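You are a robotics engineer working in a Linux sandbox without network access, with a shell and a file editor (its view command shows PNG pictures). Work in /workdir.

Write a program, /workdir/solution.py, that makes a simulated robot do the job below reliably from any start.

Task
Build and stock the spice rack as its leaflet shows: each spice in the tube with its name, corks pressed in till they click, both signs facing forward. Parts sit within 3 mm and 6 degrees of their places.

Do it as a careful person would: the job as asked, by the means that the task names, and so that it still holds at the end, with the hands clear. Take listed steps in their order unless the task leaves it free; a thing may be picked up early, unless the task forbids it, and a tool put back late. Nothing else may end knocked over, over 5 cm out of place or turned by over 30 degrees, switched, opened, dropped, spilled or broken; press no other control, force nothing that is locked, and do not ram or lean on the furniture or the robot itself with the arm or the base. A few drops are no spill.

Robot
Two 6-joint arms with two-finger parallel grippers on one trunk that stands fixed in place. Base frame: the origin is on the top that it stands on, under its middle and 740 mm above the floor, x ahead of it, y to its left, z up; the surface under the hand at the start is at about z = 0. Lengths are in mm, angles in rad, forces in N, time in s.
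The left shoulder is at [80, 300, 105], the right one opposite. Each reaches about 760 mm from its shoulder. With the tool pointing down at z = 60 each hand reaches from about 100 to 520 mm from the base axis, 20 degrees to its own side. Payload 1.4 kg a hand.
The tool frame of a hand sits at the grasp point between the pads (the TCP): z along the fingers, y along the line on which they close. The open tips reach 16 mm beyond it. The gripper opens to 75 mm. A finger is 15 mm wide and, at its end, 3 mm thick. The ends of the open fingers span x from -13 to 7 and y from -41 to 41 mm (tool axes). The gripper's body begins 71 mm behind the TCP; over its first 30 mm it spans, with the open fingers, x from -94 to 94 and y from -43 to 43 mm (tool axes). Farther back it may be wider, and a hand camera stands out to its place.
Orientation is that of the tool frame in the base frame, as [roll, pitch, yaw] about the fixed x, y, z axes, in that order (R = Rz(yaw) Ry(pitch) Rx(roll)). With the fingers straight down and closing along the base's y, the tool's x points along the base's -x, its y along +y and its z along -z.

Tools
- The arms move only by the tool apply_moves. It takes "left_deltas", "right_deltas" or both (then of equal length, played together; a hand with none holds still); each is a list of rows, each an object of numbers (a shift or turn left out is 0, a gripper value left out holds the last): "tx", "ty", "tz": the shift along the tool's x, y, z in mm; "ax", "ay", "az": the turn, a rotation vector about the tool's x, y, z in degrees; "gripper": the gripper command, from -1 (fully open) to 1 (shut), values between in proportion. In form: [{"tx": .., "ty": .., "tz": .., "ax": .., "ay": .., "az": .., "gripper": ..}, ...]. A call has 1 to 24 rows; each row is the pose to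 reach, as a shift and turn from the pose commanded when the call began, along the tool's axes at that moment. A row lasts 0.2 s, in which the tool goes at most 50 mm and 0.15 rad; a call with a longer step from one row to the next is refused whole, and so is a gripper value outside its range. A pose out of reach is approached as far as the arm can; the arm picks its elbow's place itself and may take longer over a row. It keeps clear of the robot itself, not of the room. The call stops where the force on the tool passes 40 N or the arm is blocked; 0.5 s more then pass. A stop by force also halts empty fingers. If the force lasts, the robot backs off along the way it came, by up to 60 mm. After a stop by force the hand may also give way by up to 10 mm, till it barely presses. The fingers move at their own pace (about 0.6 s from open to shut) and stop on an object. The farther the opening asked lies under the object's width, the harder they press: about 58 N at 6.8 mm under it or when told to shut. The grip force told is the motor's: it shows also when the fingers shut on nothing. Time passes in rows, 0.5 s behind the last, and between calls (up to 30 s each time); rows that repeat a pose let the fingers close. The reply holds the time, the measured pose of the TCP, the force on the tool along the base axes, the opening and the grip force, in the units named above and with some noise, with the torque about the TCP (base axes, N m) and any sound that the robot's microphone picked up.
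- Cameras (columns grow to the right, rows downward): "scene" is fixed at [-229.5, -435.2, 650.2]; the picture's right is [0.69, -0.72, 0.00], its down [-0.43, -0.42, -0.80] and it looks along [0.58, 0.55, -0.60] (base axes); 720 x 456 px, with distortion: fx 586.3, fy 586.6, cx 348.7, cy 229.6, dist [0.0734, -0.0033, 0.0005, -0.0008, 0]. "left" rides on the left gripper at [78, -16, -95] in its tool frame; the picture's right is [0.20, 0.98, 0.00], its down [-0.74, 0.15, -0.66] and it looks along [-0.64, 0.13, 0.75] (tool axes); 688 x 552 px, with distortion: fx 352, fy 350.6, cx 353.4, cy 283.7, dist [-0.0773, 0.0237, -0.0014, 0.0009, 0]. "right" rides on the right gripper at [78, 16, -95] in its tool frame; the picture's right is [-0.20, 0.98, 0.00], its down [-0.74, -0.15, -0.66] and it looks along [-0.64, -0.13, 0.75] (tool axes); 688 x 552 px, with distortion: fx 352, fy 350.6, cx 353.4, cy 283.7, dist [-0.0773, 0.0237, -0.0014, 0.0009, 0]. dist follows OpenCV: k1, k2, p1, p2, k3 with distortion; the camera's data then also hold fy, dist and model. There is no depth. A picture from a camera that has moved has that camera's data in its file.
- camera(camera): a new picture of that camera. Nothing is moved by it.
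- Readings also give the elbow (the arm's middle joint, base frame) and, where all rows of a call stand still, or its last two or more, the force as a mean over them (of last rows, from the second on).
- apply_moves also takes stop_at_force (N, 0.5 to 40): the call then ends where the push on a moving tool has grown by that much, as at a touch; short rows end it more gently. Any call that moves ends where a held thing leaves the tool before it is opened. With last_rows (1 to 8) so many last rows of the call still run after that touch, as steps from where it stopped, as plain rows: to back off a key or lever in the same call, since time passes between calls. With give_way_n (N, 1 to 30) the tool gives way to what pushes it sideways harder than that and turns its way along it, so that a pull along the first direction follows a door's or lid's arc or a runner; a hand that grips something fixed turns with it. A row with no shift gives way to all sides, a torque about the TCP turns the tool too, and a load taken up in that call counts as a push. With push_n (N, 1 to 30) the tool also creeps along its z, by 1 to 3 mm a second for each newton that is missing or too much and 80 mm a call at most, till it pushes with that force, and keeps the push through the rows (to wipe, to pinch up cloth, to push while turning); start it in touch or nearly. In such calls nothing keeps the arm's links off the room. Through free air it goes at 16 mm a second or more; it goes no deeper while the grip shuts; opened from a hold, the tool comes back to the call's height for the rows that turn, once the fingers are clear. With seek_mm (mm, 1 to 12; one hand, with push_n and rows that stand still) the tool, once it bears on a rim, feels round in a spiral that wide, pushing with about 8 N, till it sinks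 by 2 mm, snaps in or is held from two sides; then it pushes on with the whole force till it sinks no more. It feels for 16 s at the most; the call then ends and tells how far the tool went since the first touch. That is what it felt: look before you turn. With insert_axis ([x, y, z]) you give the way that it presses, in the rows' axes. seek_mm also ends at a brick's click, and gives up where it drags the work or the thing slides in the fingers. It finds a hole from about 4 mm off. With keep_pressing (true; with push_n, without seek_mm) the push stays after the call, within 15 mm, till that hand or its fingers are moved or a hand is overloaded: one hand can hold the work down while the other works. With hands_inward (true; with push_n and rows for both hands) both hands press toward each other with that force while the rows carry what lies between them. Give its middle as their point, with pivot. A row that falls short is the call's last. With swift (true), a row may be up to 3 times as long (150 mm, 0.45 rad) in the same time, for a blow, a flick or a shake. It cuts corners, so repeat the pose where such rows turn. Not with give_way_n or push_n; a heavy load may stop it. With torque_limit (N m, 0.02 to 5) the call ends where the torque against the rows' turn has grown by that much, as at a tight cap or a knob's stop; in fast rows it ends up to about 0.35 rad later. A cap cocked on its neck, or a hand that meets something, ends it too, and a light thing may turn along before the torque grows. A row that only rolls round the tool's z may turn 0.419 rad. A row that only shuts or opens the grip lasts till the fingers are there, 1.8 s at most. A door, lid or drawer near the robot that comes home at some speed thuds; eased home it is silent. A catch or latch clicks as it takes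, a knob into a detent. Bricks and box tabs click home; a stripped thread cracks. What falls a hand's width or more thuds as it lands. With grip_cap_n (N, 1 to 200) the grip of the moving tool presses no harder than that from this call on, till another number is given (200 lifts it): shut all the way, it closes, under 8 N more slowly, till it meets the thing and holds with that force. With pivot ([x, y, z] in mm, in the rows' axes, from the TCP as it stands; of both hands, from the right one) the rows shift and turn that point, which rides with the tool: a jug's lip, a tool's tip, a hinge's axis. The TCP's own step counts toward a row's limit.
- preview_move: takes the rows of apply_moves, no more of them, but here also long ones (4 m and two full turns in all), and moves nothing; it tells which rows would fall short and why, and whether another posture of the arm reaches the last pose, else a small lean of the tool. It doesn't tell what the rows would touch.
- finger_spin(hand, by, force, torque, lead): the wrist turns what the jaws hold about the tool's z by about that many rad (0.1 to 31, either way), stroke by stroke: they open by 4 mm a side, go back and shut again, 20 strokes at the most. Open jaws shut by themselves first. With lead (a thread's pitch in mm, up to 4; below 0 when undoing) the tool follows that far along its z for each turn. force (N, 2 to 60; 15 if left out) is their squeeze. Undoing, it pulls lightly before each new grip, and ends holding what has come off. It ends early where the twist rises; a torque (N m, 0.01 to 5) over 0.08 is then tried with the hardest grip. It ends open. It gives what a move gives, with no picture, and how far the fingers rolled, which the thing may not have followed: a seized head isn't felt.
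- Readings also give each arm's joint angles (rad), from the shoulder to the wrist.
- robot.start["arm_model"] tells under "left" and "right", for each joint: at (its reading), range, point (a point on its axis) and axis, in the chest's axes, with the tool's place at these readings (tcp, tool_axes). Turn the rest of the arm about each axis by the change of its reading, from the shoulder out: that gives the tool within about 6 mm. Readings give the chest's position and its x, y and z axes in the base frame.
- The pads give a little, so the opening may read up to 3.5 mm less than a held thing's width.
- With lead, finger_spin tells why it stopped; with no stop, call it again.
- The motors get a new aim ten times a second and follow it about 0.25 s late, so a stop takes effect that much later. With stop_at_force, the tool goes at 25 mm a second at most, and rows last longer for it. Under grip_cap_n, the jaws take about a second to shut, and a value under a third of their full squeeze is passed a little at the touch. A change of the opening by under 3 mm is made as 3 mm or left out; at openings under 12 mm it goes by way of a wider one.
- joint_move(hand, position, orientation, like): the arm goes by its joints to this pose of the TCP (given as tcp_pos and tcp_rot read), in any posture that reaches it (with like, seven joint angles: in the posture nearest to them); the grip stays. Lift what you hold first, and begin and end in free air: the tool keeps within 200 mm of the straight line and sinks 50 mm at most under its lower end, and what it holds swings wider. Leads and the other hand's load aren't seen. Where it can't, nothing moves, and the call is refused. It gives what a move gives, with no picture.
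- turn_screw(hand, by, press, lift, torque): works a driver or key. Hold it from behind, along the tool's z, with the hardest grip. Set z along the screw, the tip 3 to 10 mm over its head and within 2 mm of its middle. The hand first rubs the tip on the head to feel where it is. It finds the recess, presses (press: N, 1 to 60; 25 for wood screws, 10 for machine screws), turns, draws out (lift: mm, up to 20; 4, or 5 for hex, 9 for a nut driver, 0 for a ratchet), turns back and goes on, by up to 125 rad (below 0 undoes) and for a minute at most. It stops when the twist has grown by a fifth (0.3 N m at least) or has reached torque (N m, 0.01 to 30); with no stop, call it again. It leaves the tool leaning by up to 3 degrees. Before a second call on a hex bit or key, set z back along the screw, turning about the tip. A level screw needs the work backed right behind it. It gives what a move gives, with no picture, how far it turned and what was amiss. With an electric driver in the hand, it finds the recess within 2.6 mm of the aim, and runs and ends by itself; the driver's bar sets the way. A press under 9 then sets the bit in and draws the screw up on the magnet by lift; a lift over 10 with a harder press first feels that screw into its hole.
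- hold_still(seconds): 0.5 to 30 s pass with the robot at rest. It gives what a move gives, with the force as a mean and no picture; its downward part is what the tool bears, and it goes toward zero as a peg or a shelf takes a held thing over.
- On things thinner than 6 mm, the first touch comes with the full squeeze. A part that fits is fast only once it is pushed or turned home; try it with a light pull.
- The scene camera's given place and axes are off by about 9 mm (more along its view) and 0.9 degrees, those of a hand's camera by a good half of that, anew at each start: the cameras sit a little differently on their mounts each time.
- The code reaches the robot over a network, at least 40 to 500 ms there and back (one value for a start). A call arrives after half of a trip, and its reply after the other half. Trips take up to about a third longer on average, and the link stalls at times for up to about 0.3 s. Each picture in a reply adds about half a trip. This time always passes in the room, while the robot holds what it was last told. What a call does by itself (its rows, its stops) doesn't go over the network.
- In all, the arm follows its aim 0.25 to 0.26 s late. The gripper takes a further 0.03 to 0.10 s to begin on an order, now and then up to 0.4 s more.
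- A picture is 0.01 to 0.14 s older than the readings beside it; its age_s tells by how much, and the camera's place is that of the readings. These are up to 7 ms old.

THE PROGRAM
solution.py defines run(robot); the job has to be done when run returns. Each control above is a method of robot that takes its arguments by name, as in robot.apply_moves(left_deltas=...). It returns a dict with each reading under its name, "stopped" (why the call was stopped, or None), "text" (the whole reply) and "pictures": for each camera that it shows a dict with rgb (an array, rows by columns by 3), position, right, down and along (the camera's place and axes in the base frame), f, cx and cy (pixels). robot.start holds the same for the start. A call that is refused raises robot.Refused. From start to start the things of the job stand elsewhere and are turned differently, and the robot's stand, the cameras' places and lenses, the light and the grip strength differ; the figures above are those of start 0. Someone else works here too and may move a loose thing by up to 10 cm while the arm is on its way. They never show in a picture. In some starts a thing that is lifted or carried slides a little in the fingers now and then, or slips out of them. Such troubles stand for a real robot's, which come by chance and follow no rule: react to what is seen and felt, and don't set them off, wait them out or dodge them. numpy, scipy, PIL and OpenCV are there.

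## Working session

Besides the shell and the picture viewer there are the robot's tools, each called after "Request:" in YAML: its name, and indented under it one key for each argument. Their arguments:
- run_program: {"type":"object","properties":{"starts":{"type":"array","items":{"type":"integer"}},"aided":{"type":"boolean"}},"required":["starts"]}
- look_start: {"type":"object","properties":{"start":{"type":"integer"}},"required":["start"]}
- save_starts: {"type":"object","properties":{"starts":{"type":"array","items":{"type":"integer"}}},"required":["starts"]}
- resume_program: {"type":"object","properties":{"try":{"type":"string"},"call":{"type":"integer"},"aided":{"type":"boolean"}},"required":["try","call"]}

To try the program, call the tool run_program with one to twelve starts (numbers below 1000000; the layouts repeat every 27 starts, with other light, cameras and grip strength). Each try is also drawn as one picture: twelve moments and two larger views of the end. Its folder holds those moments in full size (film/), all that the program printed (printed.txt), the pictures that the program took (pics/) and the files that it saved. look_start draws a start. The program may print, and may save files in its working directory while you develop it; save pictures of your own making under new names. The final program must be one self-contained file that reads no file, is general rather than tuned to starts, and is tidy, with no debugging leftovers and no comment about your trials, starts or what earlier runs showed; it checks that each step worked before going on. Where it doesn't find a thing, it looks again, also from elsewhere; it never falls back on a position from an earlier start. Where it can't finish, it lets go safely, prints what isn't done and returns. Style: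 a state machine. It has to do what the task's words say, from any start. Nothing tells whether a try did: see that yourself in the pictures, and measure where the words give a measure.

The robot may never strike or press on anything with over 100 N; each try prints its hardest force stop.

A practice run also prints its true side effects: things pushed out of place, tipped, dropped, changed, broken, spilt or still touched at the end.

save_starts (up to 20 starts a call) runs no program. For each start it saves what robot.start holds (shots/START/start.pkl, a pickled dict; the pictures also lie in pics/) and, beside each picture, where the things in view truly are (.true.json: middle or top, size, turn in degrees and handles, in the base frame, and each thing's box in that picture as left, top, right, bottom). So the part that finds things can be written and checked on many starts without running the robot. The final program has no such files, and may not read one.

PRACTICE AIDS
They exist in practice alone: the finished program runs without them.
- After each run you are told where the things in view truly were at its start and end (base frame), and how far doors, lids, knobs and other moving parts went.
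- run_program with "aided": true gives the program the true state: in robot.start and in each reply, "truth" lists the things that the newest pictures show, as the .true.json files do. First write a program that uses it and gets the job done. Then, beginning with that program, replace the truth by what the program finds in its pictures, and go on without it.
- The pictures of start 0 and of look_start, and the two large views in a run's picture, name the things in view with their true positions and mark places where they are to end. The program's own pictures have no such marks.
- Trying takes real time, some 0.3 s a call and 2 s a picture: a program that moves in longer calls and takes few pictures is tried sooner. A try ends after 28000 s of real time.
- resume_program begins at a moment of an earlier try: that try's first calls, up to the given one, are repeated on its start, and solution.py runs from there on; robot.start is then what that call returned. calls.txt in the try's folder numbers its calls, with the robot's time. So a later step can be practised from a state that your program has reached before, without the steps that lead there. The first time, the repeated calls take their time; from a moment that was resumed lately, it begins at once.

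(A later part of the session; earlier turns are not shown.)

Request:
run_program:
  starts: [290,295,296,297,298,299,300,301,302,303,304,317]

```text
start 290: the program ran to its end; ended at 1826 s after 598 calls; force stops 0; side effects: none; picture: runs/046_start290/film.png
truly, at the start (base frame, mm): rack base middle [377.0, 279.0, 11.0], turned -86.0 degrees; top rail middle [250.0, 290.0, 6.0], turned -96.0 degrees; rack upright middle [365.0, 106.0, 42.0], turned -97.0 degrees; rack upright middle [358.0, 51.0, 42.0], turned -97.0 degrees; red-labelled tube middle [365.0, 560.0, 53.0], turned 8.0 degrees; long cinnamon bark middle [427.0, 449.0, 45.0], turned -90.0 degrees; blue-labelled tube middle [139.0, 495.0, 53.0], turned -12.0 degrees; vanilla pod bundle middle [337.0, 449.0, 47.0], turned -90.0 degrees; green-labelled tube middle [175.0, 435.0, 53.0], turned 106.0 degrees; lemongrass stalk middle [247.0, 449.0, 47.0], turned -90.0 degrees; header sign middle [435.0, 69.0, 90.0], turned -97.0 degrees; price sign middle [295.0, 87.0, 23.0], turned -97.0 degrees; cork stopper middle [353.0, -46.0, 13.0], turned -149.0 degrees; cork stopper middle [544.0, 1.0, 13.0], turned -1.0 degrees; cork stopper middle [130.0, 190.0, 13.0], turned -52.0 degrees; walnut mill box middle [402.0, -310.0, 67.0], turned -90.0 degrees
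truly, at the end (base frame, mm): rack base middle [377.0, 279.0, 11.0], turned -86.0 degrees; top rail middle [376.0, 280.0, 76.0], turned 94.0 degrees; rack upright middle [382.0, 189.0, 46.0], turned -86.0 degrees; rack upright middle [370.0, 369.0, 46.0], turned -86.0 degrees; red-labelled tube middle [373.0, 331.0, 63.0], turned -33.0 degrees; long cinnamon bark middle [374.0, 331.0, 54.0], turned -116.0 degrees; blue-labelled tube middle [376.0, 279.0, 63.0], turned -99.0 degrees; vanilla pod bundle middle [377.0, 278.0, 56.0], turned -116.0 degrees; green-labelled tube middle [379.0, 227.0, 63.0], turned 4.0 degrees; lemongrass stalk middle [381.0, 229.0, 56.0], turned -146.0 degrees; header sign middle [413.0, 282.0, 95.0], turned -86.0 degrees; price sign middle [342.0, 276.0, 28.0], turned -87.0 degrees; cork stopper middle [376.0, 279.0, 117.0], turned 139.0 degrees; cork stopper middle [379.0, 227.0, 117.0], turned 6.0 degrees; cork stopper middle [373.0, 331.0, 117.0], turned -32.0 degrees; filling stand middle [337.0, 480.0, 9.0], turned -90.0 degrees
cork of the green tube: found
left upright: in place
right upright: in place
top rail: in place
red tube: in place
blue tube: in place
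green tube: in place
cinnamon: in place
vanilla: in place
lemongrass: in place
cork of the red tube: in place
cork of the blue tube: in place
cork of the green tube: in place
price sign: in place
REACH: the header sign has been moved
REACH: the header sign has been moved
REACH: the header sign has been moved
REACH: the header sign has been moved
header sign: in place
The spice rack is built and stocked.

start 295: the program ran to its end; ended at 1997 s after 606 calls; force stops 0; side effects: none; picture: runs/046_start295/film.png
truly, at the start (base frame, mm): rack base middle [403.0, 73.0, 11.0], turned -95.0 degrees; top rail middle [248.0, 73.0, 6.0], turned -98.0 degrees; rack upright middle [377.0, -107.0, 42.0], turned -90.0 degrees; rack upright middle [377.0, -163.0, 42.0], turned -90.0 degrees; red-labelled tube middle [101.0, 158.0, 53.0], turned 67.0 degrees; long cinnamon bark middle [433.0, 230.0, 45.0], turned -93.0 degrees; blue-labelled tube middle [297.0, 356.0, 53.0], turned -14.0 degrees; vanilla pod bundle middle [343.0, 235.0, 47.0], turned -93.0 degrees; green-labelled tube middle [124.0, 66.0, 53.0], turned -155.0 degrees; lemongrass stalk middle [253.0, 240.0, 47.0], turned -93.0 degrees; header sign middle [451.0, -135.0, 90.0], turned -90.0 degrees; price sign middle [310.0, -135.0, 23.0], turned -90.0 degrees; cork stopper middle [101.0, 9.0, 13.0], turned 46.0 degrees; cork stopper middle [245.0, -100.0, 13.0], turned 1.0 degrees; cork stopper middle [256.0, -154.0, 13.0], turned -169.0 degrees; iron bridge middle [410.0, -315.0, 27.0], turned -90.0 degrees
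truly, at the end (base frame, mm): rack base middle [403.0, 73.0, 11.0], turned -95.0 degrees; top rail middle [403.0, 74.0, 76.0], turned -95.0 degrees; rack upright middle [411.0, 163.0, 46.0], turned -95.0 degrees; rack upright middle [395.0, -16.0, 46.0], turned -95.0 degrees; red-labelled tube middle [408.0, 126.0, 63.0], turned 79.0 degrees; long cinnamon bark middle [408.0, 126.0, 54.0], turned -107.0 degrees; blue-labelled tube middle [403.0, 74.0, 63.0], turned -63.0 degrees; vanilla pod bundle middle [402.0, 75.0, 56.0], turned -110.0 degrees; green-labelled tube middle [398.0, 22.0, 63.0], turned -127.0 degrees; lemongrass stalk middle [398.0, 21.0, 56.0], turned -153.0 degrees; header sign middle [440.0, 71.0, 95.0], turned -95.0 degrees; price sign middle [368.0, 75.0, 28.0], turned -95.0 degrees; cork stopper middle [408.0, 126.0, 117.0], turned -64.0 degrees; cork stopper middle [398.0, 22.0, 117.0], turned 12.0 degrees; cork stopper middle [403.0, 74.0, 117.0], turned 157.0 degrees; napkin middle [128.0, 517.0, 17.0], its own corners [[145.0, 559.0, 1.0], [205.0, 531.0, 13.0], [173.0, 482.0, 10.0], [17.0, 543.0, 1.0]], 30% lying open
left upright: in place
right upright: in place
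top rail: in place
red tube: in place
blue tube: in place
green tube: in place
cinnamon: in place
vanilla: in place
lemongrass: in place
cork of the red tube: in place
cork of the blue tube: in place
cork of the green tube: in place
price sign: in place
header sign: in place
The spice rack is built and stocked.

start 296: the program ran to its end; ended at 1754 s after 554 calls; force stops 0; side effects: none; picture: runs/046_start296/film.png
truly, at the start (base frame, mm): rack base middle [393.0, 93.0, 11.0], turned -104.0 degrees; top rail middle [173.0, 97.0, 6.0], turned -92.0 degrees; rack upright middle [311.0, -100.0, 42.0], turned -75.0 degrees; rack upright middle [325.0, -154.0, 42.0], turned -75.0 degrees; red-labelled tube middle [397.0, 362.0, 53.0], turned 30.0 degrees; long cinnamon bark middle [427.0, 249.0, 45.0], turned -90.0 degrees; blue-labelled tube middle [260.0, 98.0, 53.0], turned 95.0 degrees; vanilla pod bundle middle [337.0, 249.0, 47.0], turned -90.0 degrees; green-labelled tube middle [302.0, 363.0, 53.0], turned -6.0 degrees; lemongrass stalk middle [247.0, 249.0, 47.0], turned -90.0 degrees; header sign middle [389.0, -108.0, 90.0], turned -75.0 degrees; price sign middle [253.0, -145.0, 23.0], turned -75.0 degrees; cork stopper middle [84.0, 50.0, 13.0], turned 156.0 degrees; cork stopper middle [508.0, -192.0, 13.0], turned -106.0 degrees; cork stopper middle [236.0, 40.0, 13.0], turned 30.0 degrees; iron bridge middle [410.0, -315.0, 27.0], turned -90.0 degrees
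truly, at the end (base frame, mm): rack base middle [393.0, 93.0, 11.0], turned -104.0 degrees; top rail middle [393.0, 92.0, 76.0], turned -104.0 degrees; rack upright middle [415.0, 180.0, 46.0], turned -104.0 degrees; rack upright middle [372.0, 5.0, 46.0], turned -104.0 degrees; red-labelled tube middle [406.0, 143.0, 63.0], turned -14.0 degrees; long cinnamon bark middle [407.0, 142.0, 54.0], turned -105.0 degrees; blue-labelled tube middle [393.0, 93.0, 63.0], turned 109.0 degrees; vanilla pod bundle middle [392.0, 93.0, 56.0], turned -104.0 degrees; green-labelled tube middle [381.0, 41.0, 63.0], turned -64.0 degrees; lemongrass stalk middle [381.0, 41.0, 56.0], turned -148.0 degrees; header sign middle [429.0, 84.0, 95.0], turned -104.0 degrees; price sign middle [360.0, 102.0, 28.0], turned -104.0 degrees; cork stopper middle [393.0, 93.0, 117.0], turned -129.0 degrees; cork stopper middle [406.0, 143.0, 117.0], turned 0.0 degrees; cork stopper middle [381.0, 41.0, 117.0], turned 15.0 degrees; napkin middle [128.0, 517.0, 17.0], its own corners [[145.0, 559.0, 1.0], [205.0, 531.0, 13.0], [173.0, 482.0, 10.0], [17.0, 543.0, 1.0]], 30% lying open
left upright: in place
right upright: in place
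top rail: in place
red tube: in place
blue tube: in place
green tube: in place
cinnamon: in place
vanilla: in place
lemongrass: in place
cork of the red tube: in place
cork of the blue tube: in place
cork of the green tube: in place
price sign: in place
header sign: in place
The spice rack is built and stocked.

start 297: the program ran to its end; ended at 2009 s after 633 calls; force stops 0; side effects: none; picture: runs/046_start297/film.png
truly, at the start (base frame, mm): rack base middle [405.0, 62.0, 11.0], turned -81.0 degrees; top rail middle [188.0, 114.0, 6.0], turned 159.0 degrees; rack upright middle [339.0, -115.0, 42.0], turned -82.0 degrees; rack upright middle [346.0, -171.0, 42.0], turned -82.0 degrees; red-labelled tube middle [369.0, 361.0, 53.0], turned 61.0 degrees; long cinnamon bark middle [436.0, 243.0, 45.0], turned -89.0 degrees; blue-labelled tube middle [435.0, 303.0, 58.0], turned -89.0 degrees; vanilla pod bundle middle [346.0, 242.0, 47.0], turned -89.0 degrees; green-labelled tube middle [124.0, 221.0, 53.0], turned -127.0 degrees; lemongrass stalk middle [256.0, 241.0, 47.0], turned -89.0 degrees; header sign middle [416.0, -133.0, 90.0], turned -82.0 degrees; price sign middle [276.0, -152.0, 23.0], turned -82.0 degrees; cork stopper middle [218.0, -3.0, 13.0], turned -83.0 degrees; cork stopper middle [133.0, -118.0, 13.0], turned -126.0 degrees; cork stopper middle [144.0, -56.0, 13.0], turned -90.0 degrees; iron bridge middle [410.0, -315.0, 27.0], turned -90.0 degrees
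truly, at the end (base frame, mm): rack base middle [405.0, 62.0, 11.0], turned -81.0 degrees; top rail middle [405.0, 62.0, 76.0], turned 99.0 degrees; rack upright middle [391.0, 151.0, 46.0], turned -81.0 degrees; rack upright middle [419.0, -27.0, 46.0], turned 99.0 degrees; red-labelled tube middle [397.0, 113.0, 63.0], turned 24.0 degrees; long cinnamon bark middle [397.0, 114.0, 54.0], turned -96.0 degrees; blue-labelled tube middle [405.0, 63.0, 63.0], turned -126.0 degrees; vanilla pod bundle middle [408.0, 63.0, 56.0], turned -112.0 degrees; green-labelled tube middle [414.0, 11.0, 63.0], turned 121.0 degrees; lemongrass stalk middle [414.0, 10.0, 56.0], turned -142.0 degrees; header sign middle [442.0, 67.0, 95.0], turned -81.0 degrees; price sign middle [371.0, 56.0, 28.0], turned -81.0 degrees; cork stopper middle [414.0, 11.0, 117.0], turned -73.0 degrees; cork stopper middle [405.0, 63.0, 117.0], turned -86.0 degrees; cork stopper middle [397.0, 113.0, 117.0], turned -51.0 degrees; catch drawer middle [265.0, -375.0, 20.0], turned -90.0 degrees
left upright: in place
right upright: in place
top rail: in place
red tube: in place
blue tube: in place
green tube: in place
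cinnamon: in place
vanilla: in place
lemongrass: in place
cork of the red tube: in place
cork of the blue tube: in place
cork of the green tube: in place
price sign: in place
REACH: the header sign isn't where it was
header sign: found
header sign: in place
The spice rack is built and stocked.

start 298: the program ran to its end; ended at 1952 s after 637 calls; force stops 0; side effects: none; picture: runs/046_start298/film.png
truly, at the start (base frame, mm): rack base middle [396.0, 180.0, 11.0], turned -78.0 degrees; top rail middle [166.0, 106.0, 6.0], turned 170.0 degrees; rack upright middle [360.0, -10.0, 42.0], turned -78.0 degrees; rack upright middle [372.0, -65.0, 42.0], turned -78.0 degrees; red-labelled tube middle [137.0, 399.0, 53.0], turned -97.0 degrees; long cinnamon bark middle [427.0, 349.0, 45.0], turned -90.0 degrees; blue-labelled tube middle [381.0, 463.0, 53.0], turned 5.0 degrees; vanilla pod bundle middle [337.0, 349.0, 47.0], turned -90.0 degrees; green-labelled tube middle [293.0, 203.0, 53.0], turned 147.0 degrees; lemongrass stalk middle [247.0, 349.0, 47.0], turned -90.0 degrees; header sign middle [438.0, -22.0, 90.0], turned -78.0 degrees; price sign middle [301.0, -52.0, 23.0], turned -78.0 degrees; cork stopper middle [180.0, -38.0, 13.0], turned -60.0 degrees; cork stopper middle [231.0, -95.0, 13.0], turned 14.0 degrees; cork stopper middle [148.0, -173.0, 13.0], turned 99.0 degrees; burr spindle middle [465.0, -250.0, 64.0], turned -90.0 degrees
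truly, at the end (base frame, mm): rack base middle [397.0, 180.0, 11.0], turned -78.0 degrees; top rail middle [396.0, 180.0, 76.0], turned 102.0 degrees; rack upright middle [377.0, 268.0, 46.0], turned -78.0 degrees; rack upright middle [415.0, 92.0, 46.0], turned -78.0 degrees; red-labelled tube middle [385.0, 231.0, 63.0], turned 155.0 degrees; long cinnamon bark middle [384.0, 230.0, 54.0], turned -107.0 degrees; blue-labelled tube middle [396.0, 180.0, 63.0], turned -42.0 degrees; vanilla pod bundle middle [395.0, 180.0, 56.0], turned -122.0 degrees; green-labelled tube middle [407.0, 129.0, 63.0], turned 143.0 degrees; lemongrass stalk middle [406.0, 135.0, 56.0], turned 172.0 degrees; header sign middle [432.0, 186.0, 95.0], turned -78.0 degrees; price sign middle [362.0, 172.0, 28.0], turned -78.0 degrees; cork stopper middle [385.0, 231.0, 117.0], turned -34.0 degrees; cork stopper middle [396.0, 180.0, 117.0], turned 27.0 degrees; cork stopper middle [407.0, 129.0, 117.0], turned -173.0 degrees; filling stand middle [337.0, 380.0, 9.0], turned -90.0 degrees
left upright: in place
right upright: in place
CARRY: the left arm didn't get through: stopped in row 5 (left hand): the held thing left the tool; the commanded pose is now the measured one
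top rail: found
top rail: in place
red tube: in place
blue tube: in place
green tube: in place
cinnamon: in place
vanilla: in place
lemongrass: in place
cork of the red tube: in place
cork of the blue tube: in place
cork of the green tube: in place
price sign: in place
header sign: in place
The spice rack is built and stocked.

start 299: the program ran to its end; ended at 2104 s after 639 calls; force stops 0; side effects: none; picture: runs/046_start299/film.png
truly, at the start (base frame, mm): rack base middle [398.0, 189.0, 11.0], turned -75.0 degrees; top rail middle [238.0, 64.0, 6.0], turned -95.0 degrees; rack upright middle [374.0, 1.0, 42.0], turned -87.0 degrees; rack upright middle [377.0, -55.0, 42.0], turned -87.0 degrees; red-labelled tube middle [261.0, 277.0, 53.0], turned -27.0 degrees; long cinnamon bark middle [427.0, 349.0, 45.0], turned -90.0 degrees; blue-labelled tube middle [458.0, 455.0, 53.0], turned -74.0 degrees; vanilla pod bundle middle [337.0, 349.0, 47.0], turned -90.0 degrees; green-labelled tube middle [167.0, 316.0, 53.0], turned 1.0 degrees; lemongrass stalk middle [247.0, 349.0, 47.0], turned -90.0 degrees; header sign middle [450.0, -24.0, 90.0], turned -87.0 degrees; price sign middle [309.0, -30.0, 23.0], turned -87.0 degrees; cork stopper middle [357.0, -184.0, 13.0], turned 97.0 degrees; burr spindle middle [465.0, -250.0, 64.0], turned -90.0 degrees; iron bridge middle [410.0, -215.0, 27.0], turned -90.0 degrees; walnut mill box middle [402.0, -410.0, 67.0], turned -90.0 degrees
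truly, at the end (base frame, mm): rack base middle [397.0, 189.0, 11.0], turned -75.0 degrees; top rail middle [398.0, 189.0, 76.0], turned -75.0 degrees; rack upright middle [374.0, 276.0, 46.0], turned -75.0 degrees; rack upright middle [420.0, 102.0, 46.0], turned -75.0 degrees; red-labelled tube middle [384.0, 239.0, 63.0], turned -56.0 degrees; long cinnamon bark middle [384.0, 239.0, 54.0], turned -105.0 degrees; blue-labelled tube middle [397.0, 189.0, 63.0], turned -104.0 degrees; vanilla pod bundle middle [397.0, 191.0, 56.0], turned -120.0 degrees; green-labelled tube middle [410.0, 139.0, 63.0], turned -103.0 degrees; lemongrass stalk middle [409.0, 139.0, 56.0], turned -164.0 degrees; header sign middle [449.0, -24.0, 90.0], turned -87.0 degrees; price sign middle [309.0, -30.0, 23.0], turned -87.0 degrees; cork stopper middle [384.0, 239.0, 117.0], turned -108.0 degrees; cork stopper middle [357.0, -184.0, 13.0], turned 97.0 degrees; cork stopper middle [410.0, 139.0, 117.0], turned 176.0 degrees; filling stand middle [337.0, 380.0, 9.0], turned -90.0 degrees
left upright: in place
right upright: in place
top rail: in place
red tube: in place
blue tube: in place
green tube: in place
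cinnamon: in place
vanilla: in place
lemongrass: in place
cork of the red tube: in place
REACH: the cork of the blue tube isn't where it was
cork of the blue tube: found
cork of the green tube: in place
REACH: the cork of the blue tube isn't where it was
cork of the blue tube: not found
cork of the blue tube: found
REACH: the cork of the blue tube isn't where it was
cork of the blue tube: not found
cork of the blue tube: found
REACH: the cork of the blue tube isn't where it was
cork of the blue tube: found
REACH: the cork of the blue tube isn't where it was
cork of the blue tube: found
REACH: the cork of the blue tube isn't where it was
cork of the blue tube: found
REACH: the cork of the blue tube isn't where it was
cork of the blue tube: found
REACH: the cork of the blue tube isn't where it was
cork of the blue tube: found
REACH: the cork of the blue tube isn't where it was
cork of the blue tube: found
Not done: cork of the blue tube, price sign, header sign

start 300: the program ran to its end; ended at 1976 s after 603 calls; force stops 0; side effects: none; picture: runs/046_start300/film.png
truly, at the start (base frame, mm): rack base middle [383.0, 358.0, 11.0], turned -99.0 degrees; top rail middle [227.0, 361.0, 6.0], turned -90.0 degrees; rack upright middle [377.0, 193.0, 42.0], turned -90.0 degrees; rack upright middle [377.0, 137.0, 42.0], turned -90.0 degrees; red-labelled tube middle [307.0, 669.0, 53.0], turned -18.0 degrees; long cinnamon bark middle [427.0, 549.0, 45.0], turned -90.0 degrees; blue-labelled tube middle [122.0, 507.0, 53.0], turned -133.0 degrees; vanilla pod bundle middle [337.0, 549.0, 47.0], turned -90.0 degrees; green-labelled tube middle [178.0, 535.0, 53.0], turned -1.0 degrees; lemongrass stalk middle [247.0, 549.0, 47.0], turned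 -90.0 degrees; header sign middle [451.0, 165.0, 90.0], turned -90.0 degrees; price sign middle [310.0, 165.0, 23.0], turned -90.0 degrees; cork stopper middle [236.0, 202.0, 13.0], turned 108.0 degrees; cork stopper middle [521.0, 125.0, 13.0], turned 24.0 degrees; steel crank middle [367.0, -381.0, 9.0], turned -90.0 degrees; walnut mill box middle [402.0, -210.0, 67.0], turned -90.0 degrees
truly, at the end (base frame, mm): rack base middle [383.0, 358.0, 11.0], turned -99.0 degrees; top rail middle [383.0, 358.0, 76.0], turned -99.0 degrees; rack upright middle [369.0, 269.0, 46.0], turned -99.0 degrees; rack upright middle [397.0, 447.0, 46.0], turned -99.0 degrees; red-labelled tube middle [391.0, 410.0, 63.0], turned -57.0 degrees; long cinnamon bark middle [391.0, 411.0, 54.0], turned -100.0 degrees; blue-labelled tube middle [383.0, 358.0, 63.0], turned -174.0 degrees; vanilla pod bundle middle [383.0, 358.0, 56.0], turned -131.0 degrees; green-labelled tube middle [375.0, 307.0, 63.0], turned -56.0 degrees; lemongrass stalk middle [375.0, 307.0, 56.0], turned -129.0 degrees; header sign middle [419.0, 352.0, 95.0], turned -99.0 degrees; price sign middle [348.0, 364.0, 28.0], turned -99.0 degrees; cork stopper middle [391.0, 410.0, 117.0], turned 144.0 degrees; cork stopper middle [383.0, 358.0, 117.0], turned 62.0 degrees; cork stopper middle [375.0, 307.0, 117.0], turned 165.0 degrees; steel crank middle [367.0, -381.0, 9.0], turned -90.0 degrees
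cork of the green tube: found
left upright: in place
right upright: in place
top rail: in place
red tube: in place
blue tube: in place
green tube: in place
cinnamon: in place
vanilla: in place
lemongrass: in place
cork of the red tube: in place
cork of the blue tube: in place
cork of the green tube: in place
price sign: in place
header sign: in place
The spice rack is built and stocked.

start 301: the program ran to its end; ended at 1758 s after 554 calls; force stops 0; side effects: none; picture: runs/046_start301/film.png
truly, at the start (base frame, mm): rack base middle [417.0, 84.0, 11.0], turned -84.0 degrees; top rail middle [190.0, 159.0, 6.0], turned 0.0 degrees; rack upright middle [377.0, -107.0, 42.0], turned -90.0 degrees; rack upright middle [377.0, -163.0, 42.0], turned -90.0 degrees; red-labelled tube middle [164.0, 298.0, 53.0], turned 64.0 degrees; long cinnamon bark middle [428.0, 266.0, 45.0], turned -95.0 degrees; blue-labelled tube middle [433.0, 325.0, 58.0], turned -95.0 degrees; vanilla pod bundle middle [338.0, 273.0, 47.0], turned -95.0 degrees; green-labelled tube middle [239.0, 15.0, 53.0], turned 129.0 degrees; lemongrass stalk middle [248.0, 281.0, 47.0], turned -95.0 degrees; header sign middle [451.0, -135.0, 90.0], turned -90.0 degrees; price sign middle [310.0, -135.0, 23.0], turned -90.0 degrees; cork stopper middle [121.0, -72.0, 13.0], turned 176.0 degrees; cork stopper middle [139.0, 0.0, 13.0], turned 156.0 degrees; cork stopper middle [313.0, 28.0, 13.0], turned -71.0 degrees; iron bridge middle [410.0, -315.0, 27.0], turned -90.0 degrees
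truly, at the end (base frame, mm): rack base middle [417.0, 83.0, 11.0], turned -84.0 degrees; top rail middle [417.0, 84.0, 76.0], turned -84.0 degrees; rack upright middle [408.0, 173.0, 46.0], turned -84.0 degrees; rack upright middle [426.0, -6.0, 46.0], turned -84.0 degrees; red-labelled tube middle [411.0, 135.0, 63.0], turned -6.0 degrees; long cinnamon bark middle [410.0, 136.0, 54.0], turned -114.0 degrees; blue-labelled tube middle [416.0, 84.0, 63.0], turned -128.0 degrees; vanilla pod bundle middle [417.0, 83.0, 56.0], turned -113.0 degrees; green-labelled tube middle [422.0, 32.0, 63.0], turned 155.0 degrees; lemongrass stalk middle [420.0, 33.0, 56.0], turned -174.0 degrees; header sign middle [453.0, 87.0, 95.0], turned -84.0 degrees; price sign middle [382.0, 80.0, 28.0], turned -84.0 degrees; cork stopper middle [416.0, 84.0, 117.0], turned -148.0 degrees; cork stopper middle [411.0, 135.0, 117.0], turned -167.0 degrees; cork stopper middle [422.0, 32.0, 117.0], turned -80.0 degrees; napkin middle [128.0, 517.0, 17.0], its own corners [[145.0, 559.0, 1.0], [205.0, 531.0, 13.0], [173.0, 482.0, 10.0], [17.0, 543.0, 1.0]], 30% lying open
left upright: in place
right upright: in place
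top rail: in place
red tube: in place
blue tube: in place
green tube: in place
cinnamon: in place
vanilla: in place
lemongrass: in place
cork of the red tube: in place
cork of the blue tube: in place
cork of the green tube: in place
price sign: in place
header sign: in place
The spice rack is built and stocked.

start 302: the program ran to its end; ended at 1734 s after 571 calls; force stops 0; side effects: none; picture: runs/046_start302/film.png
truly, at the start (base frame, mm): rack base middle [338.0, 380.0, 11.0], turned -91.0 degrees; top rail middle [232.0, 340.0, 6.0], turned 80.0 degrees; rack upright middle [377.0, 193.0, 42.0], turned -90.0 degrees; rack upright middle [377.0, 137.0, 42.0], turned -90.0 degrees; red-labelled tube middle [95.0, 509.0, 53.0], turned -3.0 degrees; long cinnamon bark middle [427.0, 549.0, 45.0], turned -90.0 degrees; blue-labelled tube middle [397.0, 661.0, 53.0], turned 9.0 degrees; vanilla pod bundle middle [337.0, 549.0, 47.0], turned -90.0 degrees; green-labelled tube middle [312.0, 660.0, 53.0], turned 62.0 degrees; lemongrass stalk middle [247.0, 549.0, 47.0], turned -90.0 degrees; header sign middle [451.0, 165.0, 90.0], turned -90.0 degrees; price sign middle [310.0, 165.0, 23.0], turned -90.0 degrees; cork stopper middle [186.0, 127.0, 13.0], turned -146.0 degrees; cork stopper middle [147.0, 444.0, 13.0], turned -149.0 degrees; cork stopper middle [208.0, 16.0, 13.0], turned -16.0 degrees; steel crank middle [367.0, -381.0, 9.0], turned -90.0 degrees
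truly, at the end (base frame, mm): rack base middle [338.0, 380.0, 11.0], turned -91.0 degrees; top rail middle [339.0, 380.0, 76.0], turned 89.0 degrees; rack upright middle [337.0, 290.0, 46.0], turned -91.0 degrees; rack upright middle [340.0, 470.0, 46.0], turned -91.0 degrees; red-labelled tube middle [340.0, 432.0, 63.0], turned -80.0 degrees; long cinnamon bark middle [340.0, 434.0, 54.0], turned -75.0 degrees; blue-labelled tube middle [339.0, 380.0, 63.0], turned -21.0 degrees; vanilla pod bundle middle [338.0, 380.0, 56.0], turned -120.0 degrees; green-labelled tube middle [338.0, 328.0, 63.0], turned 17.0 degrees; lemongrass stalk middle [337.0, 328.0, 56.0], turned -135.0 degrees; header sign middle [375.0, 379.0, 95.0], turned -91.0 degrees; price sign middle [304.0, 381.0, 28.0], turned -91.0 degrees; cork stopper middle [338.0, 328.0, 117.0], turned -58.0 degrees; cork stopper middle [340.0, 432.0, 117.0], turned -104.0 degrees; cork stopper middle [339.0, 380.0, 117.0], turned 103.0 degrees; filling stand middle [337.0, 580.0, 9.0], turned -90.0 degrees
left upright: in place
right upright: in place
top rail: in place
red tube: in place
blue tube: in place
green tube: in place
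cinnamon: in place
vanilla: in place
lemongrass: in place
cork of the red tube: in place
cork of the blue tube: in place
cork of the green tube: in place
price sign: in place
header sign: in place
The spice rack is built and stocked.

start 303: the program ran to its end; ended at 1678 s after 552 calls; force stops 0; side effects: none; picture: runs/046_start303/film.png
truly, at the start (base frame, mm): rack base middle [376.0, 388.0, 11.0], turned -107.0 degrees; top rail middle [203.0, 378.0, 6.0], turned -55.0 degrees; rack upright middle [375.0, 204.0, 42.0], turned -91.0 degrees; rack upright middle [374.0, 148.0, 42.0], turned -91.0 degrees; red-labelled tube middle [92.0, 531.0, 53.0], turned 87.0 degrees; long cinnamon bark middle [409.0, 561.0, 45.0], turned -93.0 degrees; blue-labelled tube middle [338.0, 670.0, 53.0], turned -169.0 degrees; vanilla pod bundle middle [319.0, 566.0, 47.0], turned -93.0 degrees; green-labelled tube middle [78.0, 459.0, 53.0], turned -144.0 degrees; lemongrass stalk middle [229.0, 571.0, 47.0], turned -93.0 degrees; header sign middle [448.0, 174.0, 90.0], turned -91.0 degrees; price sign middle [307.0, 177.0, 23.0], turned -91.0 degrees; cork stopper middle [122.0, 93.0, 13.0], turned -150.0 degrees; cork stopper middle [102.0, 172.0, 13.0], turned 105.0 degrees; steel crank middle [367.0, -381.0, 9.0], turned -90.0 degrees; card stand middle [379.0, 176.0, 20.0], turned -91.0 degrees
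truly, at the end (base frame, mm): rack base middle [376.0, 388.0, 11.0], turned -106.0 degrees; top rail middle [377.0, 388.0, 76.0], turned 73.0 degrees; rack upright middle [351.0, 302.0, 46.0], turned -107.0 degrees; rack upright middle [402.0, 474.0, 46.0], turned -106.0 degrees; red-labelled tube middle [392.0, 438.0, 63.0], turned 26.0 degrees; long cinnamon bark middle [392.0, 438.0, 54.0], turned -106.0 degrees; blue-labelled tube middle [377.0, 388.0, 63.0], turned 159.0 degrees; vanilla pod bundle middle [377.0, 388.0, 56.0], turned -122.0 degrees; green-labelled tube middle [362.0, 338.0, 63.0], turned 110.0 degrees; lemongrass stalk middle [362.0, 338.0, 56.0], turned -152.0 degrees; header sign middle [413.0, 378.0, 95.0], turned -106.0 degrees; price sign middle [343.0, 397.0, 28.0], turned -106.0 degrees; cork stopper middle [392.0, 438.0, 117.0], turned 116.0 degrees; cork stopper middle [377.0, 388.0, 117.0], turned -60.0 degrees; cork stopper middle [362.0, 338.0, 117.0], turned 177.0 degrees; filling stand middle [320.0, 597.0, 9.0], turned -93.0 degrees
left upright: in place
right upright: in place
top rail: in place
red tube: in place
blue tube: in place
green tube: in place
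cinnamon: in place
vanilla: in place
lemongrass: in place
cork of the red tube: in place
cork of the blue tube: in place
cork of the green tube: in place
price sign: in place
header sign: in place
The spice rack is built and stocked.

start 304: the program ran to its end; ended at 2167 s after 651 calls; force stops 0; side effects: none; picture: runs/046_start304/film.png
truly, at the start (base frame, mm): rack base middle [371.0, 58.0, 11.0], turned -87.0 degrees; top rail middle [245.0, 56.0, 6.0], turned -92.0 degrees; rack upright middle [349.0, -125.0, 42.0], turned -84.0 degrees; rack upright middle [355.0, -181.0, 42.0], turned -84.0 degrees; red-labelled tube middle [180.0, 321.0, 53.0], turned -113.0 degrees; long cinnamon bark middle [438.0, 244.0, 45.0], turned -89.0 degrees; blue-labelled tube middle [436.0, 304.0, 58.0], turned -89.0 degrees; vanilla pod bundle middle [348.0, 241.0, 47.0], turned -89.0 degrees; green-labelled tube middle [353.0, 363.0, 53.0], turned -53.0 degrees; lemongrass stalk middle [258.0, 239.0, 47.0], turned -89.0 degrees; header sign middle [425.0, -145.0, 90.0], turned -84.0 degrees; price sign middle [286.0, -160.0, 23.0], turned -84.0 degrees; cork stopper middle [492.0, -188.0, 13.0], turned 93.0 degrees; cork stopper middle [148.0, 139.0, 13.0], turned 58.0 degrees; cork stopper middle [152.0, -31.0, 13.0], turned 57.0 degrees; iron bridge middle [410.0, -315.0, 27.0], turned -90.0 degrees
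truly, at the end (base frame, mm): rack base middle [371.0, 57.0, 11.0], turned -87.0 degrees; top rail middle [372.0, 58.0, 76.0], turned -87.0 degrees; rack upright middle [366.0, 148.0, 46.0], turned -87.0 degrees; rack upright middle [377.0, -32.0, 46.0], turned -87.0 degrees; red-labelled tube middle [368.0, 110.0, 63.0], turned 175.0 degrees; long cinnamon bark middle [368.0, 110.0, 54.0], turned -101.0 degrees; blue-labelled tube middle [371.0, 58.0, 63.0], turned -132.0 degrees; vanilla pod bundle middle [373.0, 58.0, 56.0], turned -117.0 degrees; green-labelled tube middle [374.0, 5.0, 63.0], turned -111.0 degrees; lemongrass stalk middle [375.0, 5.0, 56.0], turned -147.0 degrees; header sign middle [408.0, 61.0, 95.0], turned -87.0 degrees; price sign middle [336.0, 55.0, 28.0], turned -87.0 degrees; cork stopper middle [374.0, 5.0, 117.0], turned 113.0 degrees; cork stopper middle [371.0, 58.0, 117.0], turned 121.0 degrees; cork stopper middle [368.0, 110.0, 117.0], turned 90.0 degrees; napkin middle [128.0, 517.0, 17.0], its own corners [[145.0, 559.0, 1.0], [205.0, 531.0, 13.0], [173.0, 482.0, 10.0], [17.0, 543.0, 1.0]], 30% lying open
cork of the green tube: found
left upright: in place
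right upright: in place
top rail: in place
red tube: in place
blue tube: in place
green tube: in place
cinnamon: in place
vanilla: in place
lemongrass: in place
cork of the red tube: in place
cork of the blue tube: in place
cork of the green tube: in place
price sign: in place
header sign: in place
The spice rack is built and stocked.

start 317: the program ran to its end; ended at 1672 s after 543 calls; force stops 0; side effects: none; picture: runs/046_start317/film.png
truly, at the start (base frame, mm): rack base middle [377.0, 279.0, 11.0], turned -86.0 degrees; top rail middle [250.0, 290.0, 6.0], turned -96.0 degrees; rack upright middle [365.0, 106.0, 42.0], turned -97.0 degrees; rack upright middle [358.0, 51.0, 42.0], turned -97.0 degrees; red-labelled tube middle [365.0, 560.0, 53.0], turned 8.0 degrees; long cinnamon bark middle [427.0, 449.0, 45.0], turned -90.0 degrees; blue-labelled tube middle [139.0, 495.0, 53.0], turned -12.0 degrees; vanilla pod bundle middle [337.0, 449.0, 47.0], turned -90.0 degrees; green-labelled tube middle [175.0, 435.0, 53.0], turned 106.0 degrees; lemongrass stalk middle [247.0, 449.0, 47.0], turned -90.0 degrees; header sign middle [435.0, 69.0, 90.0], turned -97.0 degrees; price sign middle [295.0, 87.0, 23.0], turned -97.0 degrees; cork stopper middle [353.0, -46.0, 13.0], turned -149.0 degrees; cork stopper middle [544.0, 1.0, 13.0], turned -1.0 degrees; cork stopper middle [130.0, 190.0, 13.0], turned -52.0 degrees; walnut mill box middle [402.0, -310.0, 67.0], turned -90.0 degrees
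truly, at the end (base frame, mm): rack base middle [377.0, 279.0, 11.0], turned -86.0 degrees; top rail middle [377.0, 279.0, 76.0], turned 94.0 degrees; rack upright middle [383.0, 189.0, 46.0], turned -86.0 degrees; rack upright middle [371.0, 369.0, 46.0], turned -86.0 degrees; red-labelled tube middle [374.0, 331.0, 63.0], turned -40.0 degrees; long cinnamon bark middle [373.0, 330.0, 54.0], turned -116.0 degrees; blue-labelled tube middle [377.0, 279.0, 63.0], turned -98.0 degrees; vanilla pod bundle middle [377.0, 278.0, 56.0], turned -116.0 degrees; green-labelled tube middle [381.0, 227.0, 63.0], turned 5.0 degrees; lemongrass stalk middle [381.0, 227.0, 56.0], turned -146.0 degrees; header sign middle [414.0, 281.0, 95.0], turned -86.0 degrees; price sign middle [342.0, 276.0, 28.0], turned -86.0 degrees; cork stopper middle [377.0, 279.0, 117.0], turned 140.0 degrees; cork stopper middle [381.0, 227.0, 117.0], turned -71.0 degrees; cork stopper middle [374.0, 331.0, 117.0], turned -33.0 degrees; filling stand middle [337.0, 480.0, 9.0], turned -90.0 degrees
cork of the green tube: found
left upright: in place
right upright: in place
top rail: in place
red tube: in place
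blue tube: in place
green tube: in place
cinnamon: in place
vanilla: in place
lemongrass: in place
cork of the red tube: in place
cork of the blue tube: in place
cork of the green tube: in place
price sign: in place
header sign: in place
The spice rack is built and stocked.
```

```bash
cd /workdir; cat runs/046_start299/printed.txt | head -80; ls runs/046_start299/pics | wc -l; cat /tmp/r290.py; cat /tmp/ring.py
```

```text
left upright: in place
right upright: in place
top rail: in place
red tube: in place
blue tube: in place
green tube: in place
cinnamon: in place
vanilla: in place
lemongrass: in place
cork of the red tube: in place
REACH: the cork of the blue tube isn't where it was
cork of the blue tube: found
cork of the green tube: in place
REACH: the cork of the blue tube isn't where it was
cork of the blue tube: not found
cork of the blue tube: found
REACH: the cork of the blue tube isn't where it was
cork of the blue tube: not found
cork of the blue tube: found
REACH: the cork of the blue tube isn't where it was
cork of the blue tube: found
REACH: the cork of the blue tube isn't where it was
cork of the blue tube: found
REACH: the cork of the blue tube isn't where it was
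cork of the blue tube: found
REACH: the cork of the blue tube isn't where it was
cork of the blue tube: found
REACH: the cork of the blue tube isn't where it was
cork of the blue tube: found
REACH: the cork of the blue tube isn't where it was
cork of the blue tube: found
Not done: cork of the blue tube, price sign, header sign
374
from dev import *
import json
run=sys.argv[1];D='/workdir/runs/'+run
os.makedirs(D+'/pd',exist_ok=True)
fs=sorted((f for f in glob.glob(D+'/pics/*.json') if '/000_' not in f),key=lambda f:int(f.split('/')[-1].split('_')[0]))
for k,f in enumerate(fs):
    n=int(f.split('/')[-1].split('_')[0]);d=json.load(open(f));d['truth']=None
    pickle.dump(d,open(D+'/pd/%03d.pkl'%n,'wb'))
    if k>=6: pickle.dump(('left' if 'left' in f.split('/')[-1] else 'right',7.5 if k<30 else 53),open(D+'/pd/%03d.gap'%n,'wb'))
arms,P,tr=run_survey(run)
B=Bench()
def assign(parts,ss):
    Bench.assign(B,parts,ss)
    parts and print(parts[0].name,[(round(s.support,2),s.T[:3,3].round(),s.tint) for s in ss])
B.assign=assign
B.learn(P)
pickle.dump(([(a.calibration.__dict__,a.q,a.aim,a.bias) for a in arms],[(t.T,getattr(t,'fitted',0),t.last_place) for t in B.parts+B.stands],[(t.shape.solids[0].centre,t.shape.solids[0].half,t.T) for t in B.scenery[3:]]),open(D+'/pd/000.state','wb'))
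for c in B.step(6): c.T=None
ov=Overview(P,TABLE_LOW,TABLE_HIGH);others=B.things()
for sc,T in ov.matches(from_above(CORK,STANDING),999,12,others):
    e=examine(P,CORK,T,others);print(sc,'%.2f'%e.support,e.T[:3,3].round(),e.tint,'%.2f'%norm(e.tint-B.step(6)[0].tint),best_views(P,CORK,T,others)[0].hand)
from dev import *
run='045_start290';arms,B=run_state(run)
for n in (525,576,581,663,667,692,697):
    pic=run_pic(run,n,arms);tool=pic.calibration.tool(pic.q)[:3,3]
    T=pose(None,[446,-445,0]) if 530<n<690 else pose(None,[544,1,0]) if n>690 else pose(None,[528,-448,0])
    F,fit=locate_widely(pic,CORK,T,level_spreads(CORK,T,(2.5,5,12)),[],pose(None,apply(T,CORK.middle)))
    print(n,tool.round(),F[:3,3].round(),'%.2f'%fit.support,fit.count,tint_at([pic],CORK,F,[]))
```

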